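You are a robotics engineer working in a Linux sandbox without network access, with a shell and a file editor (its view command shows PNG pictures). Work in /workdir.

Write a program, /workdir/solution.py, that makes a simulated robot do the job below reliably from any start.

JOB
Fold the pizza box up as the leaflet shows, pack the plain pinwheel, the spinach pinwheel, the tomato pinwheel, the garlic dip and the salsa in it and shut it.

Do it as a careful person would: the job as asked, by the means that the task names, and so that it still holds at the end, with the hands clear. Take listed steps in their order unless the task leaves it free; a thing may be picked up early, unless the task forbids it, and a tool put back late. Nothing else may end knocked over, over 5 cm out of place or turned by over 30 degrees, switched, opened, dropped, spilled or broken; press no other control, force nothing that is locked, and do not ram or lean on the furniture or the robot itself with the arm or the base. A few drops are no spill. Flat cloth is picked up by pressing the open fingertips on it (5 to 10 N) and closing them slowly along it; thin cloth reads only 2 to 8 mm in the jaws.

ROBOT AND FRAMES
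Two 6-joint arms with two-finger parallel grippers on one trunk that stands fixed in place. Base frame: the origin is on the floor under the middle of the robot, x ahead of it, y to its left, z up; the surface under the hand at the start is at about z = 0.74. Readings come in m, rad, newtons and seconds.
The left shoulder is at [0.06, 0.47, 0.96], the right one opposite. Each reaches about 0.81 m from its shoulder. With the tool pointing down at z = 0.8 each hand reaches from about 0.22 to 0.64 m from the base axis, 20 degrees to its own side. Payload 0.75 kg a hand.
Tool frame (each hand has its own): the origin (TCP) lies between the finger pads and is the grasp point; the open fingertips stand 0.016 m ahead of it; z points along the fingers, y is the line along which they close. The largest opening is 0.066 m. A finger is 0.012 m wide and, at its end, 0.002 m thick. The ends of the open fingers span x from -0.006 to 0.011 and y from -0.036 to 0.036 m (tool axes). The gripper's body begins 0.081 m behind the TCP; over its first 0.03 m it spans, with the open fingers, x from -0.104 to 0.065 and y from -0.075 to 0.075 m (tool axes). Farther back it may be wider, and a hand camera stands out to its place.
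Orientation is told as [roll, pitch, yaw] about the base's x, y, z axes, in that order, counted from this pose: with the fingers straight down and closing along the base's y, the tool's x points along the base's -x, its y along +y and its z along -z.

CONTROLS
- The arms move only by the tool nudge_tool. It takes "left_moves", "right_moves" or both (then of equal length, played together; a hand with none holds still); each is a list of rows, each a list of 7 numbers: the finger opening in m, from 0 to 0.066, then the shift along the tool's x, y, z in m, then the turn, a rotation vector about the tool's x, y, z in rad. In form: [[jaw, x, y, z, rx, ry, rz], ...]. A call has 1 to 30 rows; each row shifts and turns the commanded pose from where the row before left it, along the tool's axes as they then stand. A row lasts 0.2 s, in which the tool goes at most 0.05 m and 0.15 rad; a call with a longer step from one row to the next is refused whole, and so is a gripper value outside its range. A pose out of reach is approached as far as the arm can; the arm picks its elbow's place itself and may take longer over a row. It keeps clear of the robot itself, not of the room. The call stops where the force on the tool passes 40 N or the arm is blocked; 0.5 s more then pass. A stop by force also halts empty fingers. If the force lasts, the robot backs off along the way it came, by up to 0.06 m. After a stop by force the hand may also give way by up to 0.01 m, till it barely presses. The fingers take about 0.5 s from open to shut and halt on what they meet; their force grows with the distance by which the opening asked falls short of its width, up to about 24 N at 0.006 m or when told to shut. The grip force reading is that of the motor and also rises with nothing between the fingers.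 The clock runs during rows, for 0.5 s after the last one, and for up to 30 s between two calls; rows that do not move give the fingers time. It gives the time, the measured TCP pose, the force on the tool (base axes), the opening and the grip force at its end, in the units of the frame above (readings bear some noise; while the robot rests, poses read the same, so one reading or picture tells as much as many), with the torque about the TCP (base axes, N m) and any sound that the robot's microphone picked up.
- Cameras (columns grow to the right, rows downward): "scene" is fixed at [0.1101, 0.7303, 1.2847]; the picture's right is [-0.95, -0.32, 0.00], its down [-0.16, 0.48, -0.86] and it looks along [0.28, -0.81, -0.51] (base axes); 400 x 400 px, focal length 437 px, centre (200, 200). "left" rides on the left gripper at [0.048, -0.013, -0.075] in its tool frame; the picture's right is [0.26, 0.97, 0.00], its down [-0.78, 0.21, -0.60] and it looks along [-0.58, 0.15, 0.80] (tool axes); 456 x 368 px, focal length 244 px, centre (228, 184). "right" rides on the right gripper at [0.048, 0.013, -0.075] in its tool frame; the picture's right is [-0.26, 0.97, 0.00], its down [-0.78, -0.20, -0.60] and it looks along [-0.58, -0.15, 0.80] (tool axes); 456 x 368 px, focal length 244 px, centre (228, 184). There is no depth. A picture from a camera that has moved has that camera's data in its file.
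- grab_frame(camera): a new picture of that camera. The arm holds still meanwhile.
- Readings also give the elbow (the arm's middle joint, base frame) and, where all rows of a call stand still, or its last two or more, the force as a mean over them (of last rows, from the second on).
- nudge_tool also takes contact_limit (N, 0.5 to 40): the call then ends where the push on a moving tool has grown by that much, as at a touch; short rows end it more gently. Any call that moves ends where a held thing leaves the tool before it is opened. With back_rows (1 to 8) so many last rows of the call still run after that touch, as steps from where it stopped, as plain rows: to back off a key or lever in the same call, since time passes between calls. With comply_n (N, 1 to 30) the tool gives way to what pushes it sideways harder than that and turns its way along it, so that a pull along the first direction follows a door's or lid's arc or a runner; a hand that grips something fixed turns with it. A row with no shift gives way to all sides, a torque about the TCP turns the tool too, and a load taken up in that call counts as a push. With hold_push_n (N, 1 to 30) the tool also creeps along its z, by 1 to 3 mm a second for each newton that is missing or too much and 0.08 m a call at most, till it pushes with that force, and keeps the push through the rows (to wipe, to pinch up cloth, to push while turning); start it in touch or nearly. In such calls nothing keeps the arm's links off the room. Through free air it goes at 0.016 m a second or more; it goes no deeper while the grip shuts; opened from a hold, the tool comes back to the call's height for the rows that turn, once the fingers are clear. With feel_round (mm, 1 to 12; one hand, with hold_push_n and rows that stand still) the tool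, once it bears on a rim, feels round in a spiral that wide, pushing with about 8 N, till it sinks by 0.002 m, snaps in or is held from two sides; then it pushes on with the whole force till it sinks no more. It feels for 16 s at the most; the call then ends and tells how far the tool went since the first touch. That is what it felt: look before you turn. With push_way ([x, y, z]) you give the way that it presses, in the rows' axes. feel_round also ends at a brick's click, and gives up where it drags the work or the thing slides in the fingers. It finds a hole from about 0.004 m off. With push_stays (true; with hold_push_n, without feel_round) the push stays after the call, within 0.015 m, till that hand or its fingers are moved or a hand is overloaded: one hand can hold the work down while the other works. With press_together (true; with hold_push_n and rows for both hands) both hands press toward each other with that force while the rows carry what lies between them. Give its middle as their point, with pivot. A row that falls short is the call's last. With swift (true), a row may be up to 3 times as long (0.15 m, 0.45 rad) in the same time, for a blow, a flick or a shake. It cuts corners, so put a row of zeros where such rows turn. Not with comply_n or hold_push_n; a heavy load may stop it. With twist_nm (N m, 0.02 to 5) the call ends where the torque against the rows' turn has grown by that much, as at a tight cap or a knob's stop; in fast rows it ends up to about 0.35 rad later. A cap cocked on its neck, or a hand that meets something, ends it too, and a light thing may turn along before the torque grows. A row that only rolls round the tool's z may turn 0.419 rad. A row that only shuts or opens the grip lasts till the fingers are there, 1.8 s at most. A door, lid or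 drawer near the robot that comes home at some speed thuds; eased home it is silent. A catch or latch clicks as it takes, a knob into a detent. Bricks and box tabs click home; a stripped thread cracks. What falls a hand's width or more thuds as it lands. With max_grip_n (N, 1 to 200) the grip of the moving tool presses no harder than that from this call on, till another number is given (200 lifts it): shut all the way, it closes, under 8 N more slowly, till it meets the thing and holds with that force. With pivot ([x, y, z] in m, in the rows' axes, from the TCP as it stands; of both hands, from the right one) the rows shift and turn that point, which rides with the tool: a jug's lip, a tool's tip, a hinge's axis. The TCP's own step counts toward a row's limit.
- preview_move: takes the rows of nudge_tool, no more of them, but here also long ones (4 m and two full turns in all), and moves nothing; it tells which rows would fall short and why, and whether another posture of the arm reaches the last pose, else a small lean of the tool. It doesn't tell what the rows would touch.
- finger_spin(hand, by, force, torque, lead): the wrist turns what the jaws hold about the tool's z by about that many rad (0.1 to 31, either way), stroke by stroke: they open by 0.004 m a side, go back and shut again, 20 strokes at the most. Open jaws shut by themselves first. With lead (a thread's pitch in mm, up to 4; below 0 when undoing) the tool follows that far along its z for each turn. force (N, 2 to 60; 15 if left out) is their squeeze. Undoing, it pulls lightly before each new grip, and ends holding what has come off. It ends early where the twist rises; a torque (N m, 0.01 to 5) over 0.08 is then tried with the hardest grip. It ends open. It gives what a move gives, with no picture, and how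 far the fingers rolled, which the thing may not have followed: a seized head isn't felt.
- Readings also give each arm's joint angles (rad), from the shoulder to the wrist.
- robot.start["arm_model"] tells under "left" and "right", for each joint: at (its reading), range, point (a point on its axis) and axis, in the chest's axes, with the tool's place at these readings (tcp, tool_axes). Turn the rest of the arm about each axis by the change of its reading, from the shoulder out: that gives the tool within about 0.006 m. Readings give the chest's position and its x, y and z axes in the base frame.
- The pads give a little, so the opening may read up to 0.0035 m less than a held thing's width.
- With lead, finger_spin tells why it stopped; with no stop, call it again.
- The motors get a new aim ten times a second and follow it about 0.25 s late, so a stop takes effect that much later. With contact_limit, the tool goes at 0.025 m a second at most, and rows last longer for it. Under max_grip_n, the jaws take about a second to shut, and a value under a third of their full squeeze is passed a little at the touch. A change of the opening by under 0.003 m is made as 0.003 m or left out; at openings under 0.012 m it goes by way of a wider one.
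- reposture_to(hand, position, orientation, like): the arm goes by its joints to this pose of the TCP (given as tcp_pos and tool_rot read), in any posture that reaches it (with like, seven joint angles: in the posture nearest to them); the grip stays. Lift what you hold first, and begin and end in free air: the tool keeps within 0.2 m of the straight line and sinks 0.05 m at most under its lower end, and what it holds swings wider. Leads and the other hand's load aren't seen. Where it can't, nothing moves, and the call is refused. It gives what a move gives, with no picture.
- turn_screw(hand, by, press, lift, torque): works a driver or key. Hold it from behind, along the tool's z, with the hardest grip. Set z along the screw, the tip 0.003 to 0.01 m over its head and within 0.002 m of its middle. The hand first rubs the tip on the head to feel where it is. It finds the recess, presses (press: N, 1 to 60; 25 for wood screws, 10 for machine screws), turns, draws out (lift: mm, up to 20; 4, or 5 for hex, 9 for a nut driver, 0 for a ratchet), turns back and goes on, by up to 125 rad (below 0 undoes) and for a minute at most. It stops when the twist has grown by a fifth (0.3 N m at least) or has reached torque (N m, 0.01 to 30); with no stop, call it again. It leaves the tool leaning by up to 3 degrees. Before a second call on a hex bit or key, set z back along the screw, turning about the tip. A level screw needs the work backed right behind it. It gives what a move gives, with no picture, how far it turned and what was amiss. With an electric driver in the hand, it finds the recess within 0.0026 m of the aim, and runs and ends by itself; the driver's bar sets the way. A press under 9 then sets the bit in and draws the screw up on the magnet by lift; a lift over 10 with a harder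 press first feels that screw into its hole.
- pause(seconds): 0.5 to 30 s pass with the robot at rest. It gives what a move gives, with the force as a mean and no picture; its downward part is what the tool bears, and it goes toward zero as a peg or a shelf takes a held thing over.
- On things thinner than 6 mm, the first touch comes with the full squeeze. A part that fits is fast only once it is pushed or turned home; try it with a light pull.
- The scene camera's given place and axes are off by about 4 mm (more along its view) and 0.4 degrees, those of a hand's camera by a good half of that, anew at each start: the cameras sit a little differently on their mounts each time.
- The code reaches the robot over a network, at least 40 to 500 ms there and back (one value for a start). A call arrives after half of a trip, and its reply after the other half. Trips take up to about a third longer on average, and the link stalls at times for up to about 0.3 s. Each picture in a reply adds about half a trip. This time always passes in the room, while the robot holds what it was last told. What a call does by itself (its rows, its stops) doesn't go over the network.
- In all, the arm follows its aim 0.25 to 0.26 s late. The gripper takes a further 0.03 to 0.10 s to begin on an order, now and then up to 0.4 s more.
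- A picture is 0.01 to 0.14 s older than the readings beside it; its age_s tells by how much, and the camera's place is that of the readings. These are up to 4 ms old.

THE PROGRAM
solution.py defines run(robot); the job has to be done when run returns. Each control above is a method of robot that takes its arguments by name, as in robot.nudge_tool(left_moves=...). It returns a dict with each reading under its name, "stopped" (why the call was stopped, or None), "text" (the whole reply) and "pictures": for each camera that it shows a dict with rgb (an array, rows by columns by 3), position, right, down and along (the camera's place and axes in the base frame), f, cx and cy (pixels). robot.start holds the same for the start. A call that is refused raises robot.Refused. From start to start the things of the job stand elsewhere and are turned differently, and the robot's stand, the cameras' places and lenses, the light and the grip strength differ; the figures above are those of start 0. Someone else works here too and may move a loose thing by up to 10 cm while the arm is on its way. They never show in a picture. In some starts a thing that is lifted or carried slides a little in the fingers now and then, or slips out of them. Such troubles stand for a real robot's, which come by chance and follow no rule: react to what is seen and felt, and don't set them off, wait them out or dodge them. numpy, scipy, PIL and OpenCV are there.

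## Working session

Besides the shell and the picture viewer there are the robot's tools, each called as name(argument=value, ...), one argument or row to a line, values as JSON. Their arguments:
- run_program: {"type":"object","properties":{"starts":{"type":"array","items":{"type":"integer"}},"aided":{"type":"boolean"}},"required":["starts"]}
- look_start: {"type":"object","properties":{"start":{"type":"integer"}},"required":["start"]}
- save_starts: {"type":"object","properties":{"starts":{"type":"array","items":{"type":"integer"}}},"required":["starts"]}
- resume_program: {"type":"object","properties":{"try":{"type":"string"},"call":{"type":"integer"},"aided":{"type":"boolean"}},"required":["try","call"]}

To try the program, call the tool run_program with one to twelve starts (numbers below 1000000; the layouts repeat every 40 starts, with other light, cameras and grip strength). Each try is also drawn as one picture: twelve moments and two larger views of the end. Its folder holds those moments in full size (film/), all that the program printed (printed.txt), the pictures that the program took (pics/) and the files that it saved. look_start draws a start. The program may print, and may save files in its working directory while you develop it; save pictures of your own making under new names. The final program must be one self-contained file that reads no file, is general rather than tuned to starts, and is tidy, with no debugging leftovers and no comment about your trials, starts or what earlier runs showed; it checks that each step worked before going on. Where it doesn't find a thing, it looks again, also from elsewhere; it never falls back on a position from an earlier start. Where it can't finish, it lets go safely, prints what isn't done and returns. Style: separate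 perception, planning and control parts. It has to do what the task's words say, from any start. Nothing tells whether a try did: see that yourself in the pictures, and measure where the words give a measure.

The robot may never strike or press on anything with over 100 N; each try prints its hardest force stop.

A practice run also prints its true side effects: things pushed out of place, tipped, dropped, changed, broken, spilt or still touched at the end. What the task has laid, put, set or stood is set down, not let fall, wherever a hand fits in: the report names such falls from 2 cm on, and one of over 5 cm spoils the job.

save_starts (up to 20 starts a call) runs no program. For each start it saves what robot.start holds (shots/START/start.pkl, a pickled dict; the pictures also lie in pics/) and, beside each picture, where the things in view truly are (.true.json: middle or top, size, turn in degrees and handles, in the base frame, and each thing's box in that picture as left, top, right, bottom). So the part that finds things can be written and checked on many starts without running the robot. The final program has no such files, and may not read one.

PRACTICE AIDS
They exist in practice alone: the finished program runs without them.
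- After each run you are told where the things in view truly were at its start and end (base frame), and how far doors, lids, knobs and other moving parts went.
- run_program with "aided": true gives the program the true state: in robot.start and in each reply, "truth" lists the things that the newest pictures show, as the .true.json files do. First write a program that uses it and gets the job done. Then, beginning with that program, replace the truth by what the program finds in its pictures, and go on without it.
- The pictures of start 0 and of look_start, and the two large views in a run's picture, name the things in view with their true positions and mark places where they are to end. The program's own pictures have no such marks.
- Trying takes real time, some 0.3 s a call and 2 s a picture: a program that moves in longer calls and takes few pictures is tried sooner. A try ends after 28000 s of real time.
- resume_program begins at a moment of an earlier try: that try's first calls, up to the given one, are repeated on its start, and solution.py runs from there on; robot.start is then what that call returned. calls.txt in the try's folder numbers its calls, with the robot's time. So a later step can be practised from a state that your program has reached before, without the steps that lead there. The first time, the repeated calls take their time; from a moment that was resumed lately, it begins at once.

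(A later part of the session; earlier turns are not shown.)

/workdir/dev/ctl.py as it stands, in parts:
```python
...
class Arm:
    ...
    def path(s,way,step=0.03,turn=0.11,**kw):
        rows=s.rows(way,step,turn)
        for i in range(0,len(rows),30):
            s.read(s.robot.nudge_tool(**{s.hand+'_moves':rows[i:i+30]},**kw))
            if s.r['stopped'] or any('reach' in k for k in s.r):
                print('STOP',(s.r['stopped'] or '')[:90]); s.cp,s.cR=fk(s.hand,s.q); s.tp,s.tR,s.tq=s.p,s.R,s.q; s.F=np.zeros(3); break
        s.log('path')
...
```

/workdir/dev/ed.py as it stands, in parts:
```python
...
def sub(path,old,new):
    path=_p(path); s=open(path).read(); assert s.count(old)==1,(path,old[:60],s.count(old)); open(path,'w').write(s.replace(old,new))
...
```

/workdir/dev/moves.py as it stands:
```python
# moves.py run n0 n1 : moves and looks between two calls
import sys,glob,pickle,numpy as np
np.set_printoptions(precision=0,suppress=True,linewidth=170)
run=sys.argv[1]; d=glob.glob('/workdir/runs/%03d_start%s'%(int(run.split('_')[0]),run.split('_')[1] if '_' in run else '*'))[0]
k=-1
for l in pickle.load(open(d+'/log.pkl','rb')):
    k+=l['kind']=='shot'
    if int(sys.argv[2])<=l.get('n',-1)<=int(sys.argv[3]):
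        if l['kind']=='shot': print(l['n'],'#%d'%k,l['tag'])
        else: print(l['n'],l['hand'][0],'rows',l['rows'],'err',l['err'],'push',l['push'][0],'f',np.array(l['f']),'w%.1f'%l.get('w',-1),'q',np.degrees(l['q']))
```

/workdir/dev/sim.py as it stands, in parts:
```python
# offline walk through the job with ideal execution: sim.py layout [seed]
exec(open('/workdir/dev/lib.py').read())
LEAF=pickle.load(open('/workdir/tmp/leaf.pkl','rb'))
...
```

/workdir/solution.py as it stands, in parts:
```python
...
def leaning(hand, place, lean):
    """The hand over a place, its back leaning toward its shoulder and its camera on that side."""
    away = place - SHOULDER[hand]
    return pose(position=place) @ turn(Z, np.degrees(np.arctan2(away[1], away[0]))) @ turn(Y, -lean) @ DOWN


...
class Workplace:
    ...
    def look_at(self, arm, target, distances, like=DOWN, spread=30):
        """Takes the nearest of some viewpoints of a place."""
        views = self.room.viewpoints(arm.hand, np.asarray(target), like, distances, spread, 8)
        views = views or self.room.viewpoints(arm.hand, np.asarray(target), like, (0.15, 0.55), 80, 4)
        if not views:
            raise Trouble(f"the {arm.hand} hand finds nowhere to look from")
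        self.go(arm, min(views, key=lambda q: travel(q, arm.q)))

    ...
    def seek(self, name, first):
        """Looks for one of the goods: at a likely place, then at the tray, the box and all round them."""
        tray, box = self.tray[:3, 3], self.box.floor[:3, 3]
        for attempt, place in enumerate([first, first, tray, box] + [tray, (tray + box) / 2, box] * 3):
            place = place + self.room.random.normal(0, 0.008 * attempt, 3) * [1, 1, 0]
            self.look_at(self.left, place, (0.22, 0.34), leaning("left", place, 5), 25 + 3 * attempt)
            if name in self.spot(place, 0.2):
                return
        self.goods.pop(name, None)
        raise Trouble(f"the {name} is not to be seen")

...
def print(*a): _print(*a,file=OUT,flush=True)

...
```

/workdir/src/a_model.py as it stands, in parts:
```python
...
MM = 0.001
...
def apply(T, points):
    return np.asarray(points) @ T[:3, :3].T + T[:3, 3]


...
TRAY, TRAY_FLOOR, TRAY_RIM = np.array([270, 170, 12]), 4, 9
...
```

View /workdir/tmp/m.png

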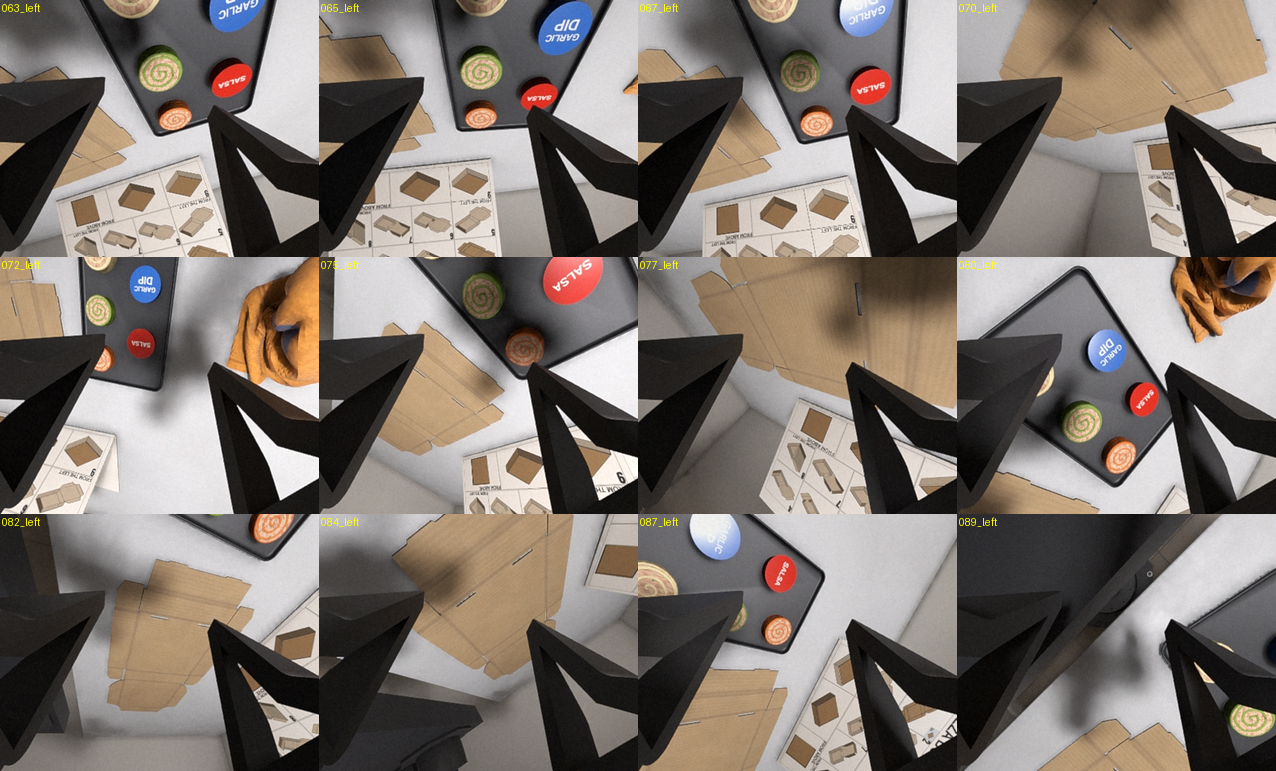

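```bash
cd /workdir && grep -n "^TRAY" src/a_model.py; python3 - <<'E'
import sys; sys.path.insert(0,'/workdir/dev')
from ed import *
sub('e_work','''        """Looks for one of the goods: at a likely place, then at the tray, the box and all round them."""
        tray, box = self.tray[:3, 3], self.box.floor[:3, 3]
        for attempt, place in enumerate([first, first, tray, box] + [tray, (tray + box) / 2, box] * 3):
            place = place + self.room.random.normal(0, 0.008 * attempt, 3) * [1, 1, 0]
            self.look_at(self.left, place, (0.22, 0.34), leaning("left", place, 5), 25 + 3 * attempt)
''','''        """Looks for one of the goods: at a likely place, then all over the tray, at the box and between them."""
        box = self.box.floor[:3, 3]
        quarters = apply(self.tray, TRAY * MM / 4 * np.array([(-1, -1, 0), (1, -1, 0), (1, 1, 0), (-1, 1, 0)]))
        for attempt, place in enumerate([first, first] + [*quarters, (self.tray[:3, 3] + box) / 2, box] * 3):
            place = place + self.room.random.normal(0, 0.005 * attempt, 3) * [1, 1, 0]
            self.look_at(self.left, place, (0.22, 0.34), leaning("left", place, 5), 25 + 2 * attempt)
''')
E
python3 dev/mk.py h5 && python3 -m py_compile solution.py; cat dev/sim.py | head -60
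```

```text
243:TRAY, TRAY_FLOOR, TRAY_RIM = np.array([270, 170, 12]), 4, 9
# offline walk through the job with ideal execution: sim.py layout [seed]
exec(open('/workdir/dev/lib.py').read())
LEAF=pickle.load(open('/workdir/tmp/leaf.pkl','rb'))
class Sim(Job):
    clicks=0
    def __init__(s,k,seed=0):
        st=startof(k); tr=s.tracker=Tracker(st); L=LEAF[k]; t=L[1]; b=t['pizza box']; s.rng=np.random.default_rng(seed); s.seed=seed
        tr.state[:3]=*b['centre'][:2],np.radians((b['yaw']+360)%360-180)
        room=s.room=Room(tr,{}); del room.things['unseen']
        room.things['leaflet']=[block(on_table(*L[0])@LEAFLET_LEAN,-LEAFLET/2*[0,1,0],LEAFLET*[0,.5,1]+[150,0,0],14)]
        y=t['black serving tray']; s.tray=on_table(*y['centre'][:2],np.radians(y['yaw']+(90 if y['size'][0]<y['size'][1] else 0))); s.t=t
        room.things['tray']=tray_blocks(s.tray); s.out=[]; s.right=s.left=None; s.bends_owed=dict.fromkeys(WINGS,3); s.lid_pressed=False
    def check(s,*a): s.tracker.rival={}
    def act(s,action,tag):
        sp,o,h=s.room.choose(action,s.box)
        if sp<TOO_TIGHT: s.out.append('!'+tag); raise Trouble('no room '+tag)
        p=o(s.box); r=p.result
        if tag=='mv': s.out.append(place(r.floor)+('%.0f'%sp if sp<8 else ''))
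        elif sp<8: s.out.append('%s:%.0f'%(tag,sp))
        j=s.rng.normal(0,1,3)*[.004,.005,.025]*(3 if 'front ear' in tag else 1)*bool(s.seed)
        s.tracker.expect(r.placed(pose(position=(*j[:2],0))@r.floor@pose(spin(Z*j[2]))))
    def lift(s,n): s.act(lifting(n),'lift '+n); s.tracker.expect(s.box.bent({n:s.box.angles[n]+3}))
    def squeeze(s,n): s.act(squeezing(n),'sq')
    def handle(s,a,creases,*r):
        s.act(a,'mv' if not creases else list(creases)[0])
        if creases and 'side' in list(creases)[0] and s.box.angles[list(creases)[0]]>70: s.tracker.expect(s.box.bent({list(creases)[0]:83,list(creases)[1]:-2}))
    def shove(s,a): s.out.append('drag'); s.act(a,'mv')
    def tip_back(s): s.act(tipping_back(),'tipback'); s.act(pressing_wall_top(),'pw')
    def tip_forward(s): s.act(tipping_forward(),'tip')
    def roll(s): s.act(rolling_over(),'roll'); s.clicks=2
    def push_lid(s): s.act(pushing_lid(),'push')
    def push_lid_shut(s): s.act(pushing_lid(True),'shut'); return True
    def bend_wing(s,w,held=True): s.act(overbending_wing(w,held),w); return True
    def press(s,*a): s.act(a[0],'press'); return 0
    def pack(s): s.achieve(lambda: not s.make_room(s._packing_needs(), PACKING_PLACE), ["back wall"], 5, "make room for packing")
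def one(a):
    global print
    k,seed=a; W=Sim(k,seed); t=time.time(); print=lambda *a:0; W.out.append(place(W.box.floor))
    try:
        for n,f in zip('abcdefgh',[W.raise_sides,partial(W.turn_ears_in,'front'),W.roll_front_wall,partial(W.turn_ears_in,'back'),W.raise_lid_flaps,W.raise_back_wall,W.pack,W.shut]):
            W.out.append(n.upper()); f()
    except Trouble as e: W.out.append('FAIL')
    return '%d/%d %s %.0fs'%(k,seed,' '.join(W.out),time.time()-t)
if __name__=='__main__':
    import multiprocessing as mp
    ks=[int(k) for k in sys.argv[1].split(',')] if sys.argv[1]!='all' else range(20)
    with mp.Pool() as P:
        for l in P.imap(one,[(k,int(s)) for k in ks for s in sys.argv[2:] or [0]]): print(l,flush=True)
```

run_program(
  starts=[32,72,112,29,69,36,38,218],
  aided=true,
)

```text
start 32: the program ran to its end; ended at 1903 s after 686 calls; force stops 1, the hardest at 40 N; side effects: none; picture: runs/080_start32/film.png
truly, at the start (base frame, m): pizza box middle [0.281, -0.085, 0.741], turned -175.0 degrees; plain pinwheel middle [0.322, 0.208, 0.754], turned 87.0 degrees; spinach pinwheel middle [0.407, 0.204, 0.754], turned 157.0 degrees; tomato pinwheel middle [0.492, 0.2, 0.754], turned -133.0 degrees; garlic dip middle [0.366, 0.288, 0.754], turned -93.0 degrees; salsa middle [0.456, 0.284, 0.754], turned -93.0 degrees; pizza box left side middle [0.402, -0.074, 0.741], turned to 0.0 degrees (shut 90.0, open 0.0); pizza box left front ear middle [0.39, 0.053, 0.741], turned to -0.0 degrees (shut 90.0, open 0.0); pizza box front wall middle [0.269, 0.041, 0.741], turned to -0.0 degrees (shut 90.0, open 0.0); black serving tray middle [0.409, 0.245, 0.746], turned -93.0 degrees; pizza box wall top middle [0.267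, 0.068, 0.741], turned to -0.0 degrees (shut 90.0, open 0.0); small orange t-shirt middle [0.372, 0.518, 0.772], its own corners (two of the hem, then the upper outer ends) [[0.451, 0.523, 0.741], [0.379, 0.515, 0.741], [0.323, 0.617, 0.741], [0.427, 0.441, 0.741]], the middle of its top edge [0.288, 0.541, 0.745], 20% lying open; pizza box left back ear middle [0.413, -0.199, 0.741], turned to 0.0 degrees (shut 90.0, open 0.0); pizza box inner wall middle [0.264, 0.096, 0.741], turned to 0.0 degrees (shut 90.0, open 0.0); pizza box back wall middle [0.293, -0.211, 0.741], turned to -0.0 degrees (shut 90.0, open 0.0); pizza box leaflet middle [0.683, -0.111, 0.873], turned -73.0 degrees
truly, at the end (base frame, m): pizza box middle [0.388, -0.104, 0.741], turned 180.0 degrees; plain pinwheel middle [0.429, -0.138, 0.753], turned -3.0 degrees; pizza box inside top [0.388, -0.105, 0.743], turned 180.0 degrees; spinach pinwheel middle [0.348, -0.141, 0.753], turned 154.0 degrees; tomato pinwheel middle [0.384, -0.1, 0.753], turned -137.0 degrees; garlic dip middle [0.424, -0.06, 0.753], turned -93.0 degrees; salsa middle [0.347, -0.056, 0.753], turned -105.0 degrees; small orange t-shirt middle [0.372, 0.518, 0.772], its own corners (two of the hem, then the upper outer ends) [[0.451, 0.523, 0.741], [0.379, 0.515, 0.741], [0.323, 0.617, 0.741], [0.427, 0.441, 0.741]], the middle of its top edge [0.288, 0.541, 0.745], 20% lying open; black serving tray middle [0.409, 0.245, 0.746], turned -93.0 degrees; pizza box right back ear middle [0.318, -0.202, 0.766], turned to 89.4 degrees (shut 90.0, open 0.0)
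truly, parts that move: pizza box left side turns from 90 (shut) to 0 (open) degrees: 0 at the start, -0.1 to 145.7 on the way, 89.6 at the end; pizza box left front ear turns from 90 (shut) to 0 (open) degrees: -0 at the start, -22.4 to 146.1 on the way, 89.6 at the end; pizza box front wall turns from 90 (shut) to 0 (open) degrees: -0 at the start, -0 to 92.3 on the way, 89.4 at the end; pizza box wall top turns from 90 (shut) to 0 (open) degrees: -0 at the start, -0 to 96.8 on the way, 90.3 at the end; pizza box left back ear turns from 90 (shut) to 0 (open) degrees: 0 at the start, -24 to 150.4 on the way, 89.4 at the end; pizza box inner wall turns from 90 (shut) to 0 (open) degrees: 0 at the start, 0 to 109.7 on the way, 88.9 at the end; pizza box back wall turns from 90 (shut) to 0 (open) degrees: -0 at the start, -2.9 to 90.5 on the way, 87.5 at the end; pizza box left lid wing turns from 90 (shut) to 0 (open) degrees: 0 at the start, 0 to 145.4 on the way, 87.9 at the end

start 72: the program ran to its end; ended at 1793 s after 680 calls; force stops 0; side effects: none; picture: runs/080_start72/film.png
truly, at the start (base frame, m): pizza box middle [0.281, -0.085, 0.741], turned -175.0 degrees; plain pinwheel middle [0.322, 0.208, 0.754], turned 87.0 degrees; pizza box inside top [0.281, -0.087, 0.743], turned -175.0 degrees; spinach pinwheel middle [0.407, 0.204, 0.754], turned 157.0 degrees; tomato pinwheel middle [0.492, 0.2, 0.754], turned -133.0 degrees; garlic dip middle [0.366, 0.288, 0.754], turned -93.0 degrees; salsa middle [0.456, 0.284, 0.754], turned -93.0 degrees; small orange t-shirt middle [0.372, 0.518, 0.772], its own corners (two of the hem, then the upper outer ends) [[0.451, 0.523, 0.741], [0.379, 0.515, 0.741], [0.323, 0.617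, 0.741], [0.427, 0.441, 0.741]], the middle of its top edge [0.288, 0.541, 0.745], 20% lying open; black serving tray middle [0.409, 0.245, 0.746], turned -93.0 degrees; pizza box front wall middle [0.269, 0.041, 0.741], turned to -0.0 degrees (shut 90.0, open 0.0); pizza box wall top middle [0.267, 0.068, 0.741], turned to -0.0 degrees (shut 90.0, open 0.0); pizza box inner wall middle [0.264, 0.096, 0.741], turned to 0.0 degrees (shut 90.0, open 0.0); pizza box left side middle [0.402, -0.074, 0.741], turned to 0.0 degrees (shut 90.0, open 0.0); pizza box left front ear middle [0.39, 0.053, 0.741], turned to -0.0 degrees (shut 90.0, open 0.0); pizza box back wall middle [0.293, -0.211, 0.741], turned to -0.0 degrees (shut 90.0, open 0.0); pizza box left back ear middle [0.413, -0.199, 0.741], turned to 0.0 degrees (shut 90.0, open 0.0)
truly, at the end (base frame, m): pizza box middle [0.391, -0.094, 0.741], turned -180.0 degrees; plain pinwheel middle [0.351, -0.132, 0.753], turned 118.0 degrees; pizza box inside top [0.391, -0.095, 0.743], turned -180.0 degrees; spinach pinwheel middle [0.39, -0.088, 0.753], turned 160.0 degrees; tomato pinwheel middle [0.431, -0.05, 0.753], turned -131.0 degrees; garlic dip middle [0.428, -0.121, 0.753], turned 165.0 degrees; salsa middle [0.353, -0.049, 0.753], turned 129.0 degrees; black serving tray middle [0.409, 0.245, 0.746], turned -93.0 degrees
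truly, parts that move: pizza box front wall turns from 90 (shut) to 0 (open) degrees: -0 at the start, -0 to 92.6 on the way, 89.4 at the end; pizza box wall top turns from 90 (shut) to 0 (open) degrees: -0 at the start, -0.1 to 94.1 on the way, 89.5 at the end; pizza box inner wall turns from 90 (shut) to 0 (open) degrees: 0 at the start, 0 to 107.6 on the way, 89.6 at the end; pizza box left side turns from 90 (shut) to 0 (open) degrees: 0 at the start, -0.2 to 144.6 on the way, 89.6 at the end; pizza box left front ear turns from 90 (shut) to 0 (open) degrees: -0 at the start, -19.5 to 142.1 on the way, 89.6 at the end; pizza box back wall turns from 90 (shut) to 0 (open) degrees: -0 at the start, -2.9 to 90.5 on the way, 87.9 at the end; pizza box left back ear turns from 90 (shut) to 0 (open) degrees: 0 at the start, -21.3 to 149.6 on the way, 89.4 at the end; pizza box right back ear turns from 90 (shut) to 0 (open) degrees: 0 at the start, -16.1 to 139.4 on the way, 89.4 at the end

start 112: the program ran to its end; ended at 1516 s after 622 calls; force stops 0; side effects: none; picture: runs/080_start112/film.png
truly, at the start (base frame, m): pizza box middle [0.281, -0.085, 0.741], turned -175.0 degrees; plain pinwheel middle [0.322, 0.208, 0.754], turned 87.0 degrees; spinach pinwheel middle [0.407, 0.204, 0.754], turned 157.0 degrees; tomato pinwheel middle [0.492, 0.2, 0.754], turned -133.0 degrees; garlic dip middle [0.366, 0.288, 0.754], turned -93.0 degrees; salsa middle [0.456, 0.284, 0.754], turned -93.0 degrees; pizza box left side middle [0.402, -0.074, 0.741], turned to 0.0 degrees (shut 90.0, open 0.0); pizza box left front ear middle [0.39, 0.053, 0.741], turned to -0.0 degrees (shut 90.0, open 0.0); pizza box front wall middle [0.269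, 0.041, 0.741], turned to -0.0 degrees (shut 90.0, open 0.0); black serving tray middle [0.409, 0.245, 0.746], turned -93.0 degrees; pizza box wall top middle [0.267, 0.068, 0.741], turned to -0.0 degrees (shut 90.0, open 0.0); pizza box inner wall middle [0.264, 0.096, 0.741], turned to 0.0 degrees (shut 90.0, open 0.0); pizza box left back ear middle [0.413, -0.199, 0.741], turned to 0.0 degrees (shut 90.0, open 0.0); pizza box back wall middle [0.293, -0.211, 0.741], turned to -0.0 degrees (shut 90.0, open 0.0); small orange t-shirt middle [0.372, 0.518, 0.772], its own corners (two of the hem, then the upper outer ends) [[0.451, 0.523, 0.741], [0.379, 0.515, 0.741], [0.323, 0.617, 0.741], [0.427, 0.441, 0.741]], the middle of its top edge [0.288, 0.541, 0.745], 20% lying open; pizza box leaflet middle [0.683, -0.111, 0.873], turned -73.0 degrees
truly, at the end (base frame, m): pizza box middle [0.392, -0.092, 0.741], turned -180.0 degrees; plain pinwheel middle [0.433, -0.126, 0.753], turned 150.0 degrees; pizza box inside top [0.392, -0.093, 0.743], turned -180.0 degrees; spinach pinwheel middle [0.351, -0.134, 0.753], turned 155.0 degrees; tomato pinwheel middle [0.385, -0.087, 0.753], turned -137.0 degrees; garlic dip middle [0.429, -0.047, 0.753], turned -92.0 degrees; salsa middle [0.35, -0.046, 0.753], turned -104.0 degrees; black serving tray middle [0.409, 0.245, 0.746], turned -93.0 degrees
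truly, parts that move: pizza box left side turns from 90 (shut) to 0 (open) degrees: 0 at the start, -0.4 to 145.4 on the way, 89.6 at the end; pizza box left front ear turns from 90 (shut) to 0 (open) degrees: -0 at the start, -21.5 to 143.8 on the way, 89.6 at the end; pizza box front wall turns from 90 (shut) to 0 (open) degrees: -0 at the start, -0 to 92.9 on the way, 89.4 at the end; pizza box wall top turns from 90 (shut) to 0 (open) degrees: -0 at the start, -0 to 96.6 on the way, 91 at the end; pizza box inner wall turns from 90 (shut) to 0 (open) degrees: 0 at the start, 0 to 100.2 on the way, 88.2 at the end; pizza box left back ear turns from 90 (shut) to 0 (open) degrees: 0 at the start, -22.8 to 144.4 on the way, 89.5 at the end; pizza box back wall turns from 90 (shut) to 0 (open) degrees: -0 at the start, -2.9 to 90.5 on the way, 87.6 at the end; pizza box left lid wing turns from 90 (shut) to 0 (open) degrees: 0 at the start, 0 to 144.4 on the way, 87.9 at the end

start 29: the program ran to its end; ended at 1867 s after 615 calls; force stops 0; side effects: none; picture: runs/080_start29/film.png
truly, at the start (base frame, m): pizza box middle [0.427, -0.189, 0.741], turned -164.0 degrees; plain pinwheel middle [0.318, 0.083, 0.754], turned 93.0 degrees; pizza box inside top [0.428, -0.19, 0.743], turned -164.0 degrees; spinach pinwheel middle [0.403, 0.088, 0.754], turned 163.0 degrees; tomato pinwheel middle [0.488, 0.092, 0.754], turned -127.0 degrees; garlic dip middle [0.353, 0.167, 0.754], turned -87.0 degrees; salsa middle [0.443, 0.172, 0.754], turned -87.0 degrees; black serving tray middle [0.401, 0.129, 0.746], turned -87.0 degrees; pizza box right front ear middle [0.275, -0.101, 0.741], turned to -0.0 degrees (shut 90.0, open 0.0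); pizza box front wall middle [0.392, -0.067, 0.741], turned to -0.0 degrees (shut 90.0, open 0.0); pizza box wall top middle [0.384, -0.041, 0.741], turned to -0.0 degrees (shut 90.0, open 0.0); pizza box right side middle [0.311, -0.223, 0.741], turned to 0.0 degrees (shut 90.0, open 0.0); pizza box inner wall middle [0.376, -0.014, 0.741], turned to 0.0 degrees (shut 90.0, open 0.0); small orange t-shirt middle [0.472, 0.418, 0.772], its own corners (two of the hem, then the upper outer ends) [[0.551, 0.423, 0.741], [0.479, 0.415, 0.741], [0.423, 0.517, 0.741], [0.527, 0.341, 0.741]], the middle of its top edge [0.388, 0.441, 0.745], 20% lying open; pizza box left front ear middle [0.507, -0.032, 0.741], turned to -0.0 degrees (shut 90.0, open 0.0); pizza box right back ear middle [0.347, -0.343, 0.741], turned to 0.0 degrees (shut 90.0, open 0.0)
truly, at the end (base frame, m): pizza box middle [0.379, -0.106, 0.741], turned -175.0 degrees; plain pinwheel middle [0.422, -0.138, 0.753], turned 140.0 degrees; pizza box inside top [0.379, -0.108, 0.743], turned -175.0 degrees; spinach pinwheel middle [0.342, -0.153, 0.753], turned 144.0 degrees; tomato pinwheel middle [0.375, -0.104, 0.753], turned -148.0 degrees; garlic dip middle [0.413, -0.058, 0.753], turned -98.0 degrees; salsa middle [0.336, -0.066, 0.753], turned -113.0 degrees; small orange t-shirt middle [0.472, 0.418, 0.772], its own corners (two of the hem, then the upper outer ends) [[0.551, 0.423, 0.741], [0.479, 0.415, 0.741], [0.423, 0.517, 0.741], [0.527, 0.341, 0.741]], the middle of its top edge [0.388, 0.441, 0.745], 20% lying open; pizza box right back ear middle [0.318, -0.211, 0.766], turned to 89.4 degrees (shut 90.0, open 0.0)
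truly, parts that move: pizza box right front ear turns from 90 (shut) to 0 (open) degrees: -0 at the start, -14.3 to 145.9 on the way, 89.6 at the end; pizza box front wall turns from 90 (shut) to 0 (open) degrees: -0 at the start, -0 to 92.4 on the way, 89.4 at the end; pizza box wall top turns from 90 (shut) to 0 (open) degrees: -0 at the start, -0 to 97.2 on the way, 91.9 at the end; pizza box right side turns from 90 (shut) to 0 (open) degrees: 0 at the start, -0.1 to 142.8 on the way, 89.6 at the end; pizza box inner wall turns from 90 (shut) to 0 (open) degrees: 0 at the start, 0 to 109 on the way, 87.3 at the end; pizza box left front ear turns from 90 (shut) to 0 (open) degrees: -0 at the start, -19.9 to 145.4 on the way, 89.6 at the end; pizza box right back ear turns from 90 (shut) to 0 (open) degrees: 0 at the start, -17.4 to 146 on the way, 89.4 at the end; pizza box left side turns from 90 (shut) to 0 (open) degrees: 0 at the start, -0.1 to 144.8 on the way, 89.6 at the end

start 69: the program ran to its end; ended at 1665 s after 681 calls; force stops 0; side effects: none; picture: runs/080_start69/film.png
truly, at the start (base frame, m): pizza box middle [0.427, -0.188, 0.741], turned -164.0 degrees; plain pinwheel middle [0.318, 0.083, 0.754], turned 93.0 degrees; pizza box inside top [0.428, -0.19, 0.743], turned -164.0 degrees; spinach pinwheel middle [0.403, 0.088, 0.754], turned 163.0 degrees; tomato pinwheel middle [0.488, 0.093, 0.754], turned -127.0 degrees; garlic dip middle [0.353, 0.167, 0.754], turned -87.0 degrees; salsa middle [0.443, 0.172, 0.754], turned -87.0 degrees; pizza box right front ear middle [0.275, -0.101, 0.741], turned to -0.0 degrees (shut 90.0, open 0.0); pizza box front wall middle [0.392, -0.067, 0.741], turned to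 -0.0 degrees (shut 90.0, open 0.0); pizza box wall top middle [0.384, -0.041, 0.741], turned to -0.0 degrees (shut 90.0, open 0.0); pizza box inner wall middle [0.376, -0.014, 0.741], turned to 0.0 degrees (shut 90.0, open 0.0); pizza box right side middle [0.311, -0.223, 0.741], turned to 0.0 degrees (shut 90.0, open 0.0); black serving tray middle [0.401, 0.129, 0.746], turned -87.0 degrees; small orange t-shirt middle [0.472, 0.418, 0.772], its own corners (two of the hem, then the upper outer ends) [[0.551, 0.423, 0.741], [0.479, 0.415, 0.741], [0.422, 0.517, 0.741], [0.527, 0.342, 0.741]], the middle of its top edge [0.388, 0.441, 0.745], 20% lying open; pizza box left front ear middle [0.507, -0.032, 0.741], turned to -0.0 degrees (shut 90.0, open 0.0); pizza box left side middle [0.544, -0.154, 0.741], turned to 0.0 degrees (shut 90.0, open 0.0)
truly, at the end (base frame, m): pizza box middle [0.389, -0.09, 0.741], turned -177.0 degrees
truly, parts that move: pizza box right front ear turns from 90 (shut) to 0 (open) degrees: -0 at the start, -12.2 to 147 on the way, 89.6 at the end; pizza box front wall turns from 90 (shut) to 0 (open) degrees: -0 at the start, -0 to 92.3 on the way, 89.4 at the end; pizza box wall top turns from 90 (shut) to 0 (open) degrees: -0 at the start, -0.2 to 97.2 on the way, 92.6 at the end; pizza box inner wall turns from 90 (shut) to 0 (open) degrees: 0 at the start, 0 to 106.1 on the way, 86.6 at the end; pizza box right side turns from 90 (shut) to 0 (open) degrees: 0 at the start, -0.1 to 141.8 on the way, 89.5 at the end; pizza box left front ear turns from 90 (shut) to 0 (open) degrees: -0 at the start, -21.3 to 142.9 on the way, 89.6 at the end; pizza box left side turns from 90 (shut) to 0 (open) degrees: 0 at the start,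 -0.1 to 145.3 on the way, 89.5 at the end; pizza box right back ear turns from 90 (shut) to 0 (open) degrees: 0 at the start, -14.4 to 146.4 on the way, 89.5 at the end

start 36: the program ran to its end; ended at 1650 s after 671 calls; force stops 0; side effects: none; picture: runs/080_start36/film.png
truly, at the start (base frame, m): pizza box middle [0.455, -0.089, 0.741], turned -167.0 degrees; plain pinwheel middle [0.522, 0.264, 0.754], turned -121.0 degrees; pizza box inside top [0.455, -0.091, 0.743], turned -167.0 degrees; spinach pinwheel middle [0.449, 0.308, 0.754], turned -51.0 degrees; tomato pinwheel middle [0.376, 0.351, 0.754], turned 19.0 degrees; garlic dip middle [0.446, 0.214, 0.754], turned 59.0 degrees; salsa middle [0.369, 0.26, 0.754], turned 59.0 degrees; pizza box right front ear middle [0.308, 0.008, 0.741], turned to -0.0 degrees (shut 90.0, open 0.0); pizza box right side middle [0.336, -0.116, 0.741], turned to 0.0 degrees (shut 90.0, open 0.0); black serving tray middle [0.428, 0.273, 0.746], turned 59.0 degrees; pizza box front wall middle [0.427, 0.034, 0.741], turned to -0.0 degrees (shut 90.0, open 0.0); pizza box wall top middle [0.421, 0.061, 0.741], turned to -0.0 degrees (shut 90.0, open 0.0); pizza box inner wall middle [0.415, 0.088, 0.741], turned to 0.0 degrees (shut 90.0, open 0.0); pizza box right back ear middle [0.364, -0.239, 0.741], turned to 0.0 degrees (shut 90.0, open 0.0); small orange t-shirt middle [0.472, 0.518, 0.772], its own corners (two of the hem, then the upper outer ends) [[0.551, 0.523, 0.741], [0.479, 0.515, 0.741], [0.423, 0.617, 0.741], [0.527, 0.441, 0.741]], the middle of its top edge [0.388, 0.541, 0.745], 20% lying open; pizza box back wall middle [0.482, -0.213, 0.741], turned to -0.0 degrees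 (shut 90.0, open 0.0)
truly, at the end (base frame, m): pizza box middle [0.369, -0.103, 0.741], turned 179.0 degrees; plain pinwheel middle [0.409, -0.135, 0.753], turned -105.0 degrees; pizza box inside top [0.369, -0.105, 0.743], turned 179.0 degrees; spinach pinwheel middle [0.33, -0.137, 0.753], turned -171.0 degrees; tomato pinwheel middle [0.366, -0.095, 0.753], turned -99.0 degrees; garlic dip middle [0.411, -0.059, 0.753], turned 47.0 degrees; salsa middle [0.33, -0.057, 0.753], turned 56.0 degrees; small orange t-shirt middle [0.472, 0.518, 0.772], its own corners (two of the hem, then the upper outer ends) [[0.551, 0.523, 0.741], [0.479, 0.515, 0.741], [0.423, 0.617, 0.741], [0.527, 0.441, 0.741]], the middle of its top edge [0.388, 0.541, 0.745], 20% lying open; black serving tray middle [0.428, 0.273, 0.746], turned 59.0 degrees; pizza box right back ear middle [0.298, -0.2, 0.766], turned to 89.4 degrees (shut 90.0, open 0.0)
truly, parts that move: pizza box right front ear turns from 90 (shut) to 0 (open) degrees: -0 at the start, -18.4 to 146.7 on the way, 89.6 at the end; pizza box right side turns from 90 (shut) to 0 (open) degrees: 0 at the start, -0.1 to 144.2 on the way, 89.6 at the end; pizza box front wall turns from 90 (shut) to 0 (open) degrees: -0 at the start, -0 to 93.1 on the way, 89.4 at the end; pizza box wall top turns from 90 (shut) to 0 (open) degrees: -0 at the start, -0 to 97.1 on the way, 91.4 at the end; pizza box inner wall turns from 90 (shut) to 0 (open) degrees: 0 at the start, -0.1 to 106.5 on the way, 87.8 at the end; pizza box right back ear turns from 90 (shut) to 0 (open) degrees: 0 at the start, -20.1 to 148.9 on the way, 89.4 at the end; pizza box back wall turns from 90 (shut) to 0 (open) degrees: -0 at the start, -2.9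 to 90.5 on the way, 87.5 at the end; pizza box left front ear turns from 90 (shut) to 0 (open) degrees: -0 at the start, -18.6 to 145.1 on the way, 89.6 at the end

start 38: the program ran to its end; ended at 1778 s after 681 calls; force stops 0; side effects: none; picture: runs/080_start38/film.png
truly, at the start (base frame, m): pizza box middle [0.354, -0.035, 0.741], turned -153.0 degrees; plain pinwheel middle [0.364, 0.279, 0.754], turned 102.0 degrees; pizza box inside top [0.355, -0.037, 0.743], turned -153.0 degrees; spinach pinwheel middle [0.448, 0.297, 0.754], turned 172.0 degrees; tomato pinwheel middle [0.531, 0.314, 0.754], turned -118.0 degrees; garlic dip middle [0.386, 0.367, 0.754], turned -78.0 degrees; salsa middle [0.474, 0.386, 0.754], turned -78.0 degrees; small orange t-shirt middle [0.422, 0.568, 0.772], its own corners (two of the hem, then the upper outer ends) [[0.501, 0.573, 0.741], [0.429, 0.565, 0.741], [0.372, 0.667, 0.741], [0.477, 0.492, 0.741]], the middle of its top edge [0.338, 0.591, 0.745], 20% lying open; black serving tray middle [0.439, 0.337, 0.746], turned -78.0 degrees; pizza box right side middle [0.246, -0.09, 0.741], turned to 0.0 degrees (shut 90.0, open 0.0); pizza box front wall middle [0.298, 0.078, 0.741], turned to -0.0 degrees (shut 90.0, open 0.0); pizza box wall top middle [0.285, 0.102, 0.741], turned to -0.0 degrees (shut 90.0, open 0.0); pizza box inner wall middle [0.273, 0.127, 0.741], turned to 0.0 degrees (shut 90.0, open 0.0); pizza box left side middle [0.463, 0.019, 0.741], turned to 0.0 degrees (shut 90.0, open 0.0); pizza box back wall middle [0.411, -0.148, 0.741], turned to -0.0 degrees (shut 90.0, open 0.0); pizza box right back ear middle [0.303, -0.202, 0.741], turned to 0.0 degrees (shut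 90.0, open 0.0)
truly, at the end (base frame, m): pizza box middle [0.377, -0.089, 0.741], turned 179.0 degrees; plain pinwheel middle [0.416, -0.12, 0.753], turned 138.0 degrees; pizza box inside top [0.377, -0.091, 0.743], turned 179.0 degrees; spinach pinwheel middle [0.335, -0.123, 0.753], turned 154.0 degrees; tomato pinwheel middle [0.374, -0.083, 0.753], turned 104.0 degrees; garlic dip middle [0.415, -0.044, 0.753], turned 127.0 degrees; salsa middle [0.338, -0.042, 0.753], turned 130.0 degrees; small orange t-shirt middle [0.422, 0.568, 0.772], its own corners (two of the hem, then the upper outer ends) [[0.501, 0.573, 0.741], [0.429, 0.565, 0.741], [0.372, 0.667, 0.741], [0.477, 0.492, 0.741]], the middle of its top edge [0.338, 0.591, 0.745], 20% lying open; black serving tray middle [0.439, 0.337, 0.746], turned -78.0 degrees
truly, parts that move: pizza box right side turns from 90 (shut) to 0 (open) degrees: 0 at the start, -0.3 to 143.1 on the way, 89.5 at the end; pizza box front wall turns from 90 (shut) to 0 (open) degrees: -0 at the start, -0 to 93.7 on the way, 89.4 at the end; pizza box wall top turns from 90 (shut) to 0 (open) degrees: -0 at the start, -0 to 96.8 on the way, 89.6 at the end; pizza box inner wall turns from 90 (shut) to 0 (open) degrees: 0 at the start, 0 to 109.7 on the way, 89.6 at the end; pizza box left side turns from 90 (shut) to 0 (open) degrees: 0 at the start, -0.3 to 144.2 on the way, 89.5 at the end; pizza box back wall turns from 90 (shut) to 0 (open) degrees: -0 at the start, -9.8 to 90.5 on the way, 88.2 at the end; pizza box right back ear turns from 90 (shut) to 0 (open) degrees: 0 at the start, -17.5 to 146.1 on the way, 89.5 at the end; pizza box left front ear turns from 90 (shut) to 0 (open) degrees: -0 at the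 start, -18.2 to 141.4 on the way, 89.6 at the end

start 218: the program ran to its end; ended at 1632 s after 660 calls; force stops 0; side effects: none; picture: runs/080_start218/film.png
truly, at the start (base frame, m): pizza box middle [0.433, -0.258, 0.741], turned 179.0 degrees; plain pinwheel middle [0.314, 0.059, 0.754], turned 82.0 degrees; pizza box inside top [0.433, -0.259, 0.743], turned 179.0 degrees; spinach pinwheel middle [0.399, 0.048, 0.754], turned 152.0 degrees; tomato pinwheel middle [0.483, 0.037, 0.754], turned -138.0 degrees; garlic dip middle [0.365, 0.135, 0.754], turned -98.0 degrees; salsa middle [0.454, 0.123, 0.754], turned -98.0 degrees; pizza box front wall middle [0.436, -0.131, 0.741], turned to -0.0 degrees (shut 90.0, open 0.0); pizza box right front ear middle [0.315, -0.128, 0.741], turned to -0.0 degrees (shut 90.0, open 0.0); pizza box wall top middle [0.436, -0.104, 0.741], turned to -0.0 degrees (shut 90.0, open 0.0); pizza box inner wall middle [0.437, -0.076, 0.741], turned to 0.0 degrees (shut 90.0, open 0.0); black serving tray middle [0.404, 0.089, 0.746], turned -98.0 degrees; pizza box right side middle [0.312, -0.255, 0.741], turned to 0.0 degrees (shut 90.0, open 0.0); small orange t-shirt middle [0.422, 0.368, 0.772], its own corners (two of the hem, then the upper outer ends) [[0.501, 0.373, 0.741], [0.429, 0.365, 0.741], [0.373, 0.467, 0.741], [0.477, 0.291, 0.741]], the middle of its top edge [0.338, 0.391, 0.745], 20% lying open; pizza box left front ear middle [0.557, -0.133, 0.741], turned to -0.0 degrees (shut 90.0, open 0.0); pizza box left side middle [0.554, -0.26, 0.741], turned to 0.0 degrees (shut 90.0, open 0.0)
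truly, at the end (base frame, m): pizza box middle [0.383, -0.131, 0.741], turned -178.0 degrees; plain pinwheel middle [0.342, -0.168, 0.753], turned 123.0 degrees; pizza box inside top [0.383, -0.133, 0.743], turned -178.0 degrees; spinach pinwheel middle [0.378, -0.125, 0.753], turned 154.0 degrees; tomato pinwheel middle [0.417, -0.083, 0.753], turned -150.0 degrees; garlic dip middle [0.339, -0.086, 0.753], turned -89.0 degrees; salsa middle [0.424, -0.159, 0.753], turned -92.0 degrees; small orange t-shirt middle [0.422, 0.368, 0.772], its own corners (two of the hem, then the upper outer ends) [[0.501, 0.373, 0.741], [0.429, 0.365, 0.741], [0.373, 0.467, 0.741], [0.477, 0.291, 0.741]], the middle of its top edge [0.338, 0.391, 0.745], 20% lying open; pizza box right back ear middle [0.318, -0.232, 0.766], turned to 89.5 degrees (shut 90.0, open 0.0); pizza box back wall middle [0.387, -0.233, 0.766], turned to 88.6 degrees (shut 90.0, open 0.0)
truly, parts that move: pizza box front wall turns from 90 (shut) to 0 (open) degrees: -0 at the start, -0 to 92.4 on the way, 89.4 at the end; pizza box right front ear turns from 90 (shut) to 0 (open) degrees: -0 at the start, -16 to 147.5 on the way, 89.6 at the end; pizza box wall top turns from 90 (shut) to 0 (open) degrees: -0 at the start, -0 to 97.3 on the way, 92.7 at the end; pizza box inner wall turns from 90 (shut) to 0 (open) degrees: 0 at the start, 0 to 108.6 on the way, 86.4 at the end; pizza box right side turns from 90 (shut) to 0 (open) degrees: 0 at the start, -0.1 to 143.4 on the way, 89.6 at the end; pizza box left front ear turns from 90 (shut) to 0 (open) degrees: -0 at the start, -20.2 to 144.7 on the way, 89.6 at the end; pizza box left side turns from 90 (shut) to 0 (open) degrees: 0 at the start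, -0.1 to 144.9 on the way, 89.6 at the end; pizza box back wall turns from 90 (shut) to 0 (open) degrees: -0 at the start, -10.2 to 90.5 on the way, 88.6 at the end
```

```bash
cd /workdir; for d in runs/080_start*; do echo "== $d"; grep -hE "trying again|TROUBLE|passed its limit|^END" $d/out.txt | cut -c1-200; done; cp -r src tmp/src_v14
```

```text
== runs/080_start112
END [392 -92 0.0d] BW=88 L=94 FL=86 FBE=85 FWi=88 NBE=90 NWi=88
== runs/080_start218
END [383 -131 2.2d] BW=89 L=93 FL=86 FBE=87 FWi=88 NBE=90 NWi=88
== runs/080_start29
END [379 -106 5.0d] BW=88 L=94 FL=86 FBE=90 FWi=88 NBE=89 NWi=88
== runs/080_start32
   STOP 170 stopped in row 6 (right hand): the force on the tool passed its limit at 40 N (the readings are from after the stop); th
fold the near side up: the right hand was stopped; trying again
END [388 -104 -0.0d] BW=88 L=94 FL=86 FBE=89 FWi=88 NBE=89 NWi=88
== runs/080_start36
END [369 -103 -1.0d] BW=88 L=94 FL=86 FBE=85 FWi=88 NBE=89 NWi=88
== runs/080_start38
fold the far side up: the fingers missed the card; trying again
END [377 -89 -1.0d] BW=88 L=94 FL=89 FBE=90 FWi=88 NBE=90 NWi=88
== runs/080_start69
END [389 -90 3.0d] BW=89 L=93 FL=87 FBE=90 FWi=88 NBE=90 NWi=88
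== runs/080_start72
END [391 -94 0.0d] BW=88 L=94 FL=86 FBE=89 FWi=88 NBE=89 NWi=88
```

```bash
cd /workdir && grep -n -B14 -A6 "STOP 170" runs/080_start32/out.txt | cut -c1-220; python3 dev/moves.py 80_32 164 173 2>&1 | cut -c1-200 | head -30
```

```text
5-45 DONE s t=107 [281 -85 5.4d]  
6-46 == edge_lift[far back ear, 1, 0]  spare 14 t=110 [281 -85 5.4d] 
7-59 == edge_lift[far back ear, 1, 0]  spare 14 t=139 [282 -70 4.5d] FBE=10
8-68 == handling[(far back ear, 40, 4, 1, 12, 47), slide]  spare 14 t=159 [283 -60 3.5d] FBE=23
9-76 == handling[(far back ear, 40, 4, 1, 12, 47), bend]  spare 14 t=177 [361 -204 -0.3d] FBE=23
10-86 == edge_lift[far side, 1, 0]  spare 14 t=206 [360 -206 -1.0d] FS=22 FBE=23
11-95 == squeeze_up[far side, 1, 0]  spare 14 t=232 [351 -205 -1.2d] FS=28 FBE=23
12-106 == handling[(far side, 33, 0, 1, 0, 84), bend]  spare 14 t=265 [353 -207 -0.7d] FS=57 FBE=22
13-116 == handling[(far side, 27, 0, 1, 0, np.float64(84.65473852485344)), slide]  spare 14 t=300 [362 -203 -1.1d] FS=86 FFE=-10 FBE=-3
14-124 == edge_lift[near back ear, 1, 0]  spare 14 t=319 [399 -203 -0.5d] FS=85 FFE=-10 FBE=-3
15-137 == edge_lift[near back ear, 1, 0]  spare 14 t=346 [403 -198 -3.5d] FS=85 FFE=-10 FBE=-3 NBE=10
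16-146 == handling[(near back ear, 40, -4, 1, -3, 47), bend]  spare 7 t=370 [406 -196 -5.1d] FS=85 FFE=-10 FBE=-3 NBE=25
17-156 == edge_lift[near side, 1, 0]  spare 14 t=400 [410 -197 -5.0d] FS=85 FFE=-10 FBE=-3 NS=21 NBE=25
18-166 == squeeze_up[near side, 1, 0]  spare 14 t=430 [425 -198 -5.7d] FS=85 FFE=-10 FBE=-3 NS=34 NBE=25
19:   STOP 170 stopped in row 6 (right hand): the force on the tool passed its limit at 40 N (the readings are from after the stop); th
20-fold the near side up: the right hand was stopped; trying again
21-177 == squeeze_up[near side, 1, 0]  spare 14 t=460 [426 -199 -5.9d] FS=85 FFE=-10 FBE=-3 NS=34 NBE=25
22-187 == handling[(near side, 33, 0, 1, 0, 84), bend]  spare 14 t=494 [426 -199 -5.9d] FS=85 FFE=-10 FBE=-3 NS=58 NBE=24
23-199 DONE a t=538 [428 -196 -6.2d] FS=84 FFE=-10 FBE=-3 NS=84 NBE=-3 
24-200 == handling[(far side, 27, 0, 1, 0, 84), slide]  spare 14 t=541 [428 -196 -6.2d] FS=84 FFE=-10 FBE=-3 NS=84 NBE=-3
25-208 == handling[(far front ear, 36, -4, -1, -102, None), bend]  spare 14 t=558 [371 -224 -5.2d] FS=84 FFE=-9 FBE=-3 NS=84 NBE=-3
164 r rows 6 err [ 1.  1. -1.] push [0. 0. 0.] f [ 6.  6. -4.] w65.8 q [ 44.  27. 106.  14.  58. 134.]
165 r rows 26 err [-0.  0. -1.] push [0. 0. 0.] f [ 5.  1. -2.] w65.8 q [  5.  -1. 139.  40.  57. -24.]
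166 #45 r fits m708 s0.0 z5 err -12 5 0.5d 
167 r rows 28 err [ 1.  1. -1.] push [0. 0. 0.] f [-4. -5.  1.] w65.8 q [ 51.  18. 113.  -1.  47. 151.]
168 #46 r fits m481 s0.0 z6 err -10 5 0.3d 
169 r rows 10 err [ 1.  0. -0.] push [  0.   0. -20.] f [-0. -1. 24.] w66.0 q [ 50.  28. 115.  -1.  36. 150.]
170 r rows 12 err [0. 0. 0.] push [0. 0. 0.] f [1. 2. 0.] w40.5 q [ 49.  29. 113.  -1.  38. 149.]
171 r rows 1 err [-1.  1.  0.] push [0. 0. 0.] f [-1. -1.  1.] w54.5 q [ 49.  29. 113.  -0.  38. 149.]
172 r rows 3 err [-1.  0. -1.] push [0. 0. 0.] f [-1. -1. -5.] w54.8 q [ 49.  22. 112.  -0.  45. 149.]
```

View /workdir/runs/080_start32/film.png

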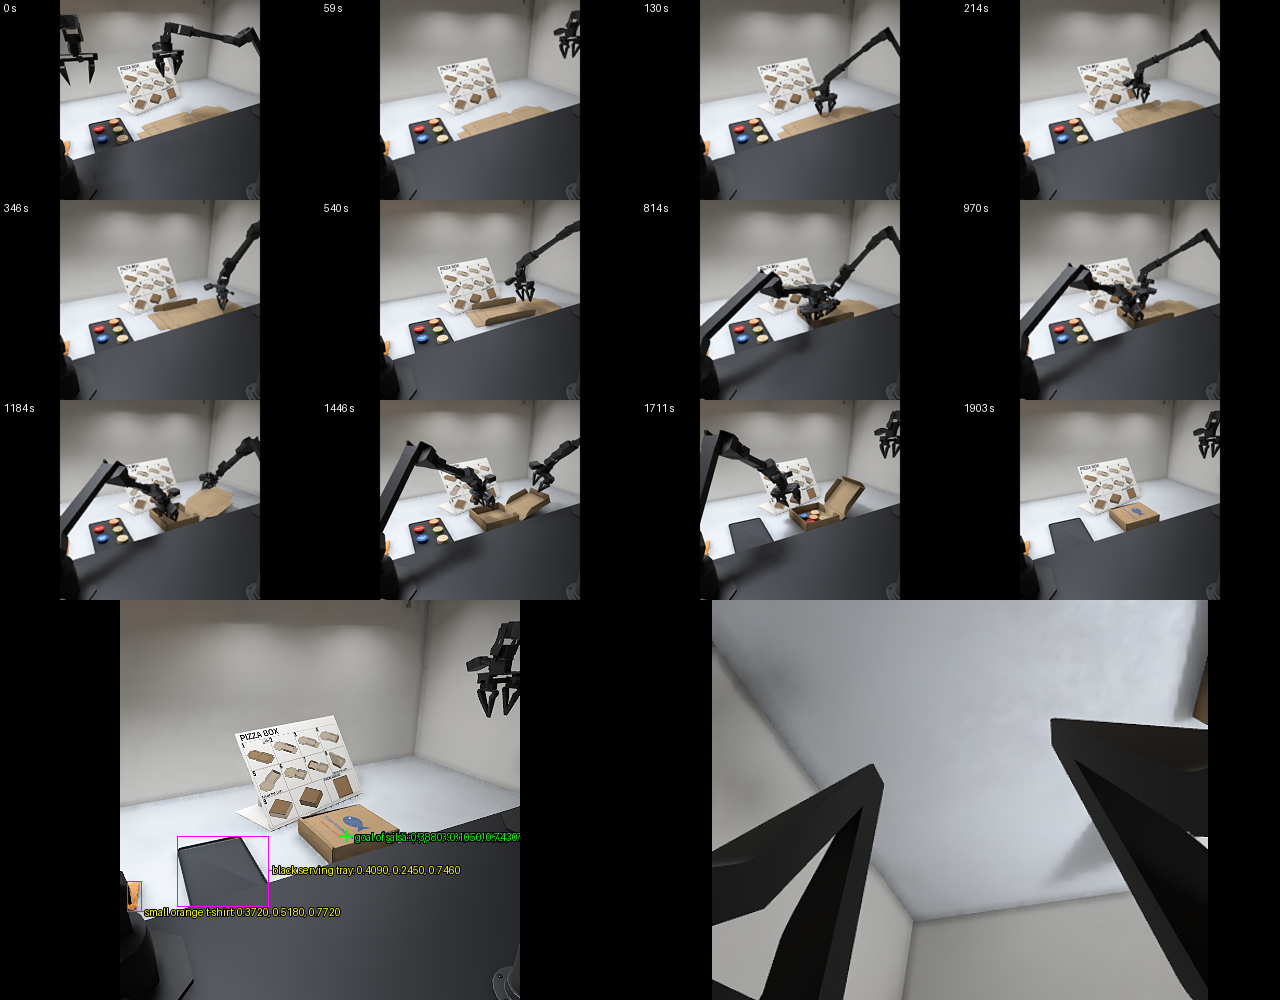

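```bash
cd /workdir && cat src/*.py > solution.py && cp solution.py tmp/final_v14.py && python3 -m py_compile solution.py && python3 -c "
import importlib.util,ast
s=importlib.util.spec_from_file_location('s','solution.py'); m=importlib.util.module_from_spec(s); s.loader.exec_module(m); print('ok',m.run)
"; grep -nE "open\(|pickle|truth|TODO|debug|start [0-9]|run 0|trial" solution.py; grep -n "print(" solution.py; wc solution.py; ls runs | grep -oE "start[0-9]+" | sort -u | sed 's/start//' | sort -n | awk '$1>218' | tr '\n' ' '; sed -n 1,30p solution.py
```

```text
ok <function run at 0x7f8b491ddd00>
2363:                print(f"{goal}: {trouble}; trying again")
2552:            print("Done:", stages.pop(0)[0])
2554:        print(f"Stopped: {trouble}. Not done: {'; '.join(name for name, _ in stages)}.")
  2556  15371 128180 solution.py
"""Fold a pizza box from its flat blank, pack five things in it and shut it.

Parts of this file: models (arm, gripper, box), perception, planning, control, and the job.
Poses are 4 x 4 matrices in metres; a hand's pose is that of the point midway between its
fingertips. Places on the box are given in millimetres and angles in degrees.
"""
import itertools
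import re
from collections import Counter, deque, namedtuple
from contextlib import contextmanager, suppress
from functools import partial

import cv2
import numpy as np
from scipy.optimize import linear_sum_assignment
from scipy.sparse.csgraph import dijkstra
from scipy.spatial.transform import Rotation

# ======================================================================================
# MODELS
# ======================================================================================

MM = 0.001
TABLE = 0.74
X, Y, Z = np.eye(3)


def pose(rotation=np.eye(3), position=(0, 0, 0)):
    T = np.zeros((4, 4))
    T[:3, :3], T[:3, 3], T[3, 3] = rotation, position, 1
```

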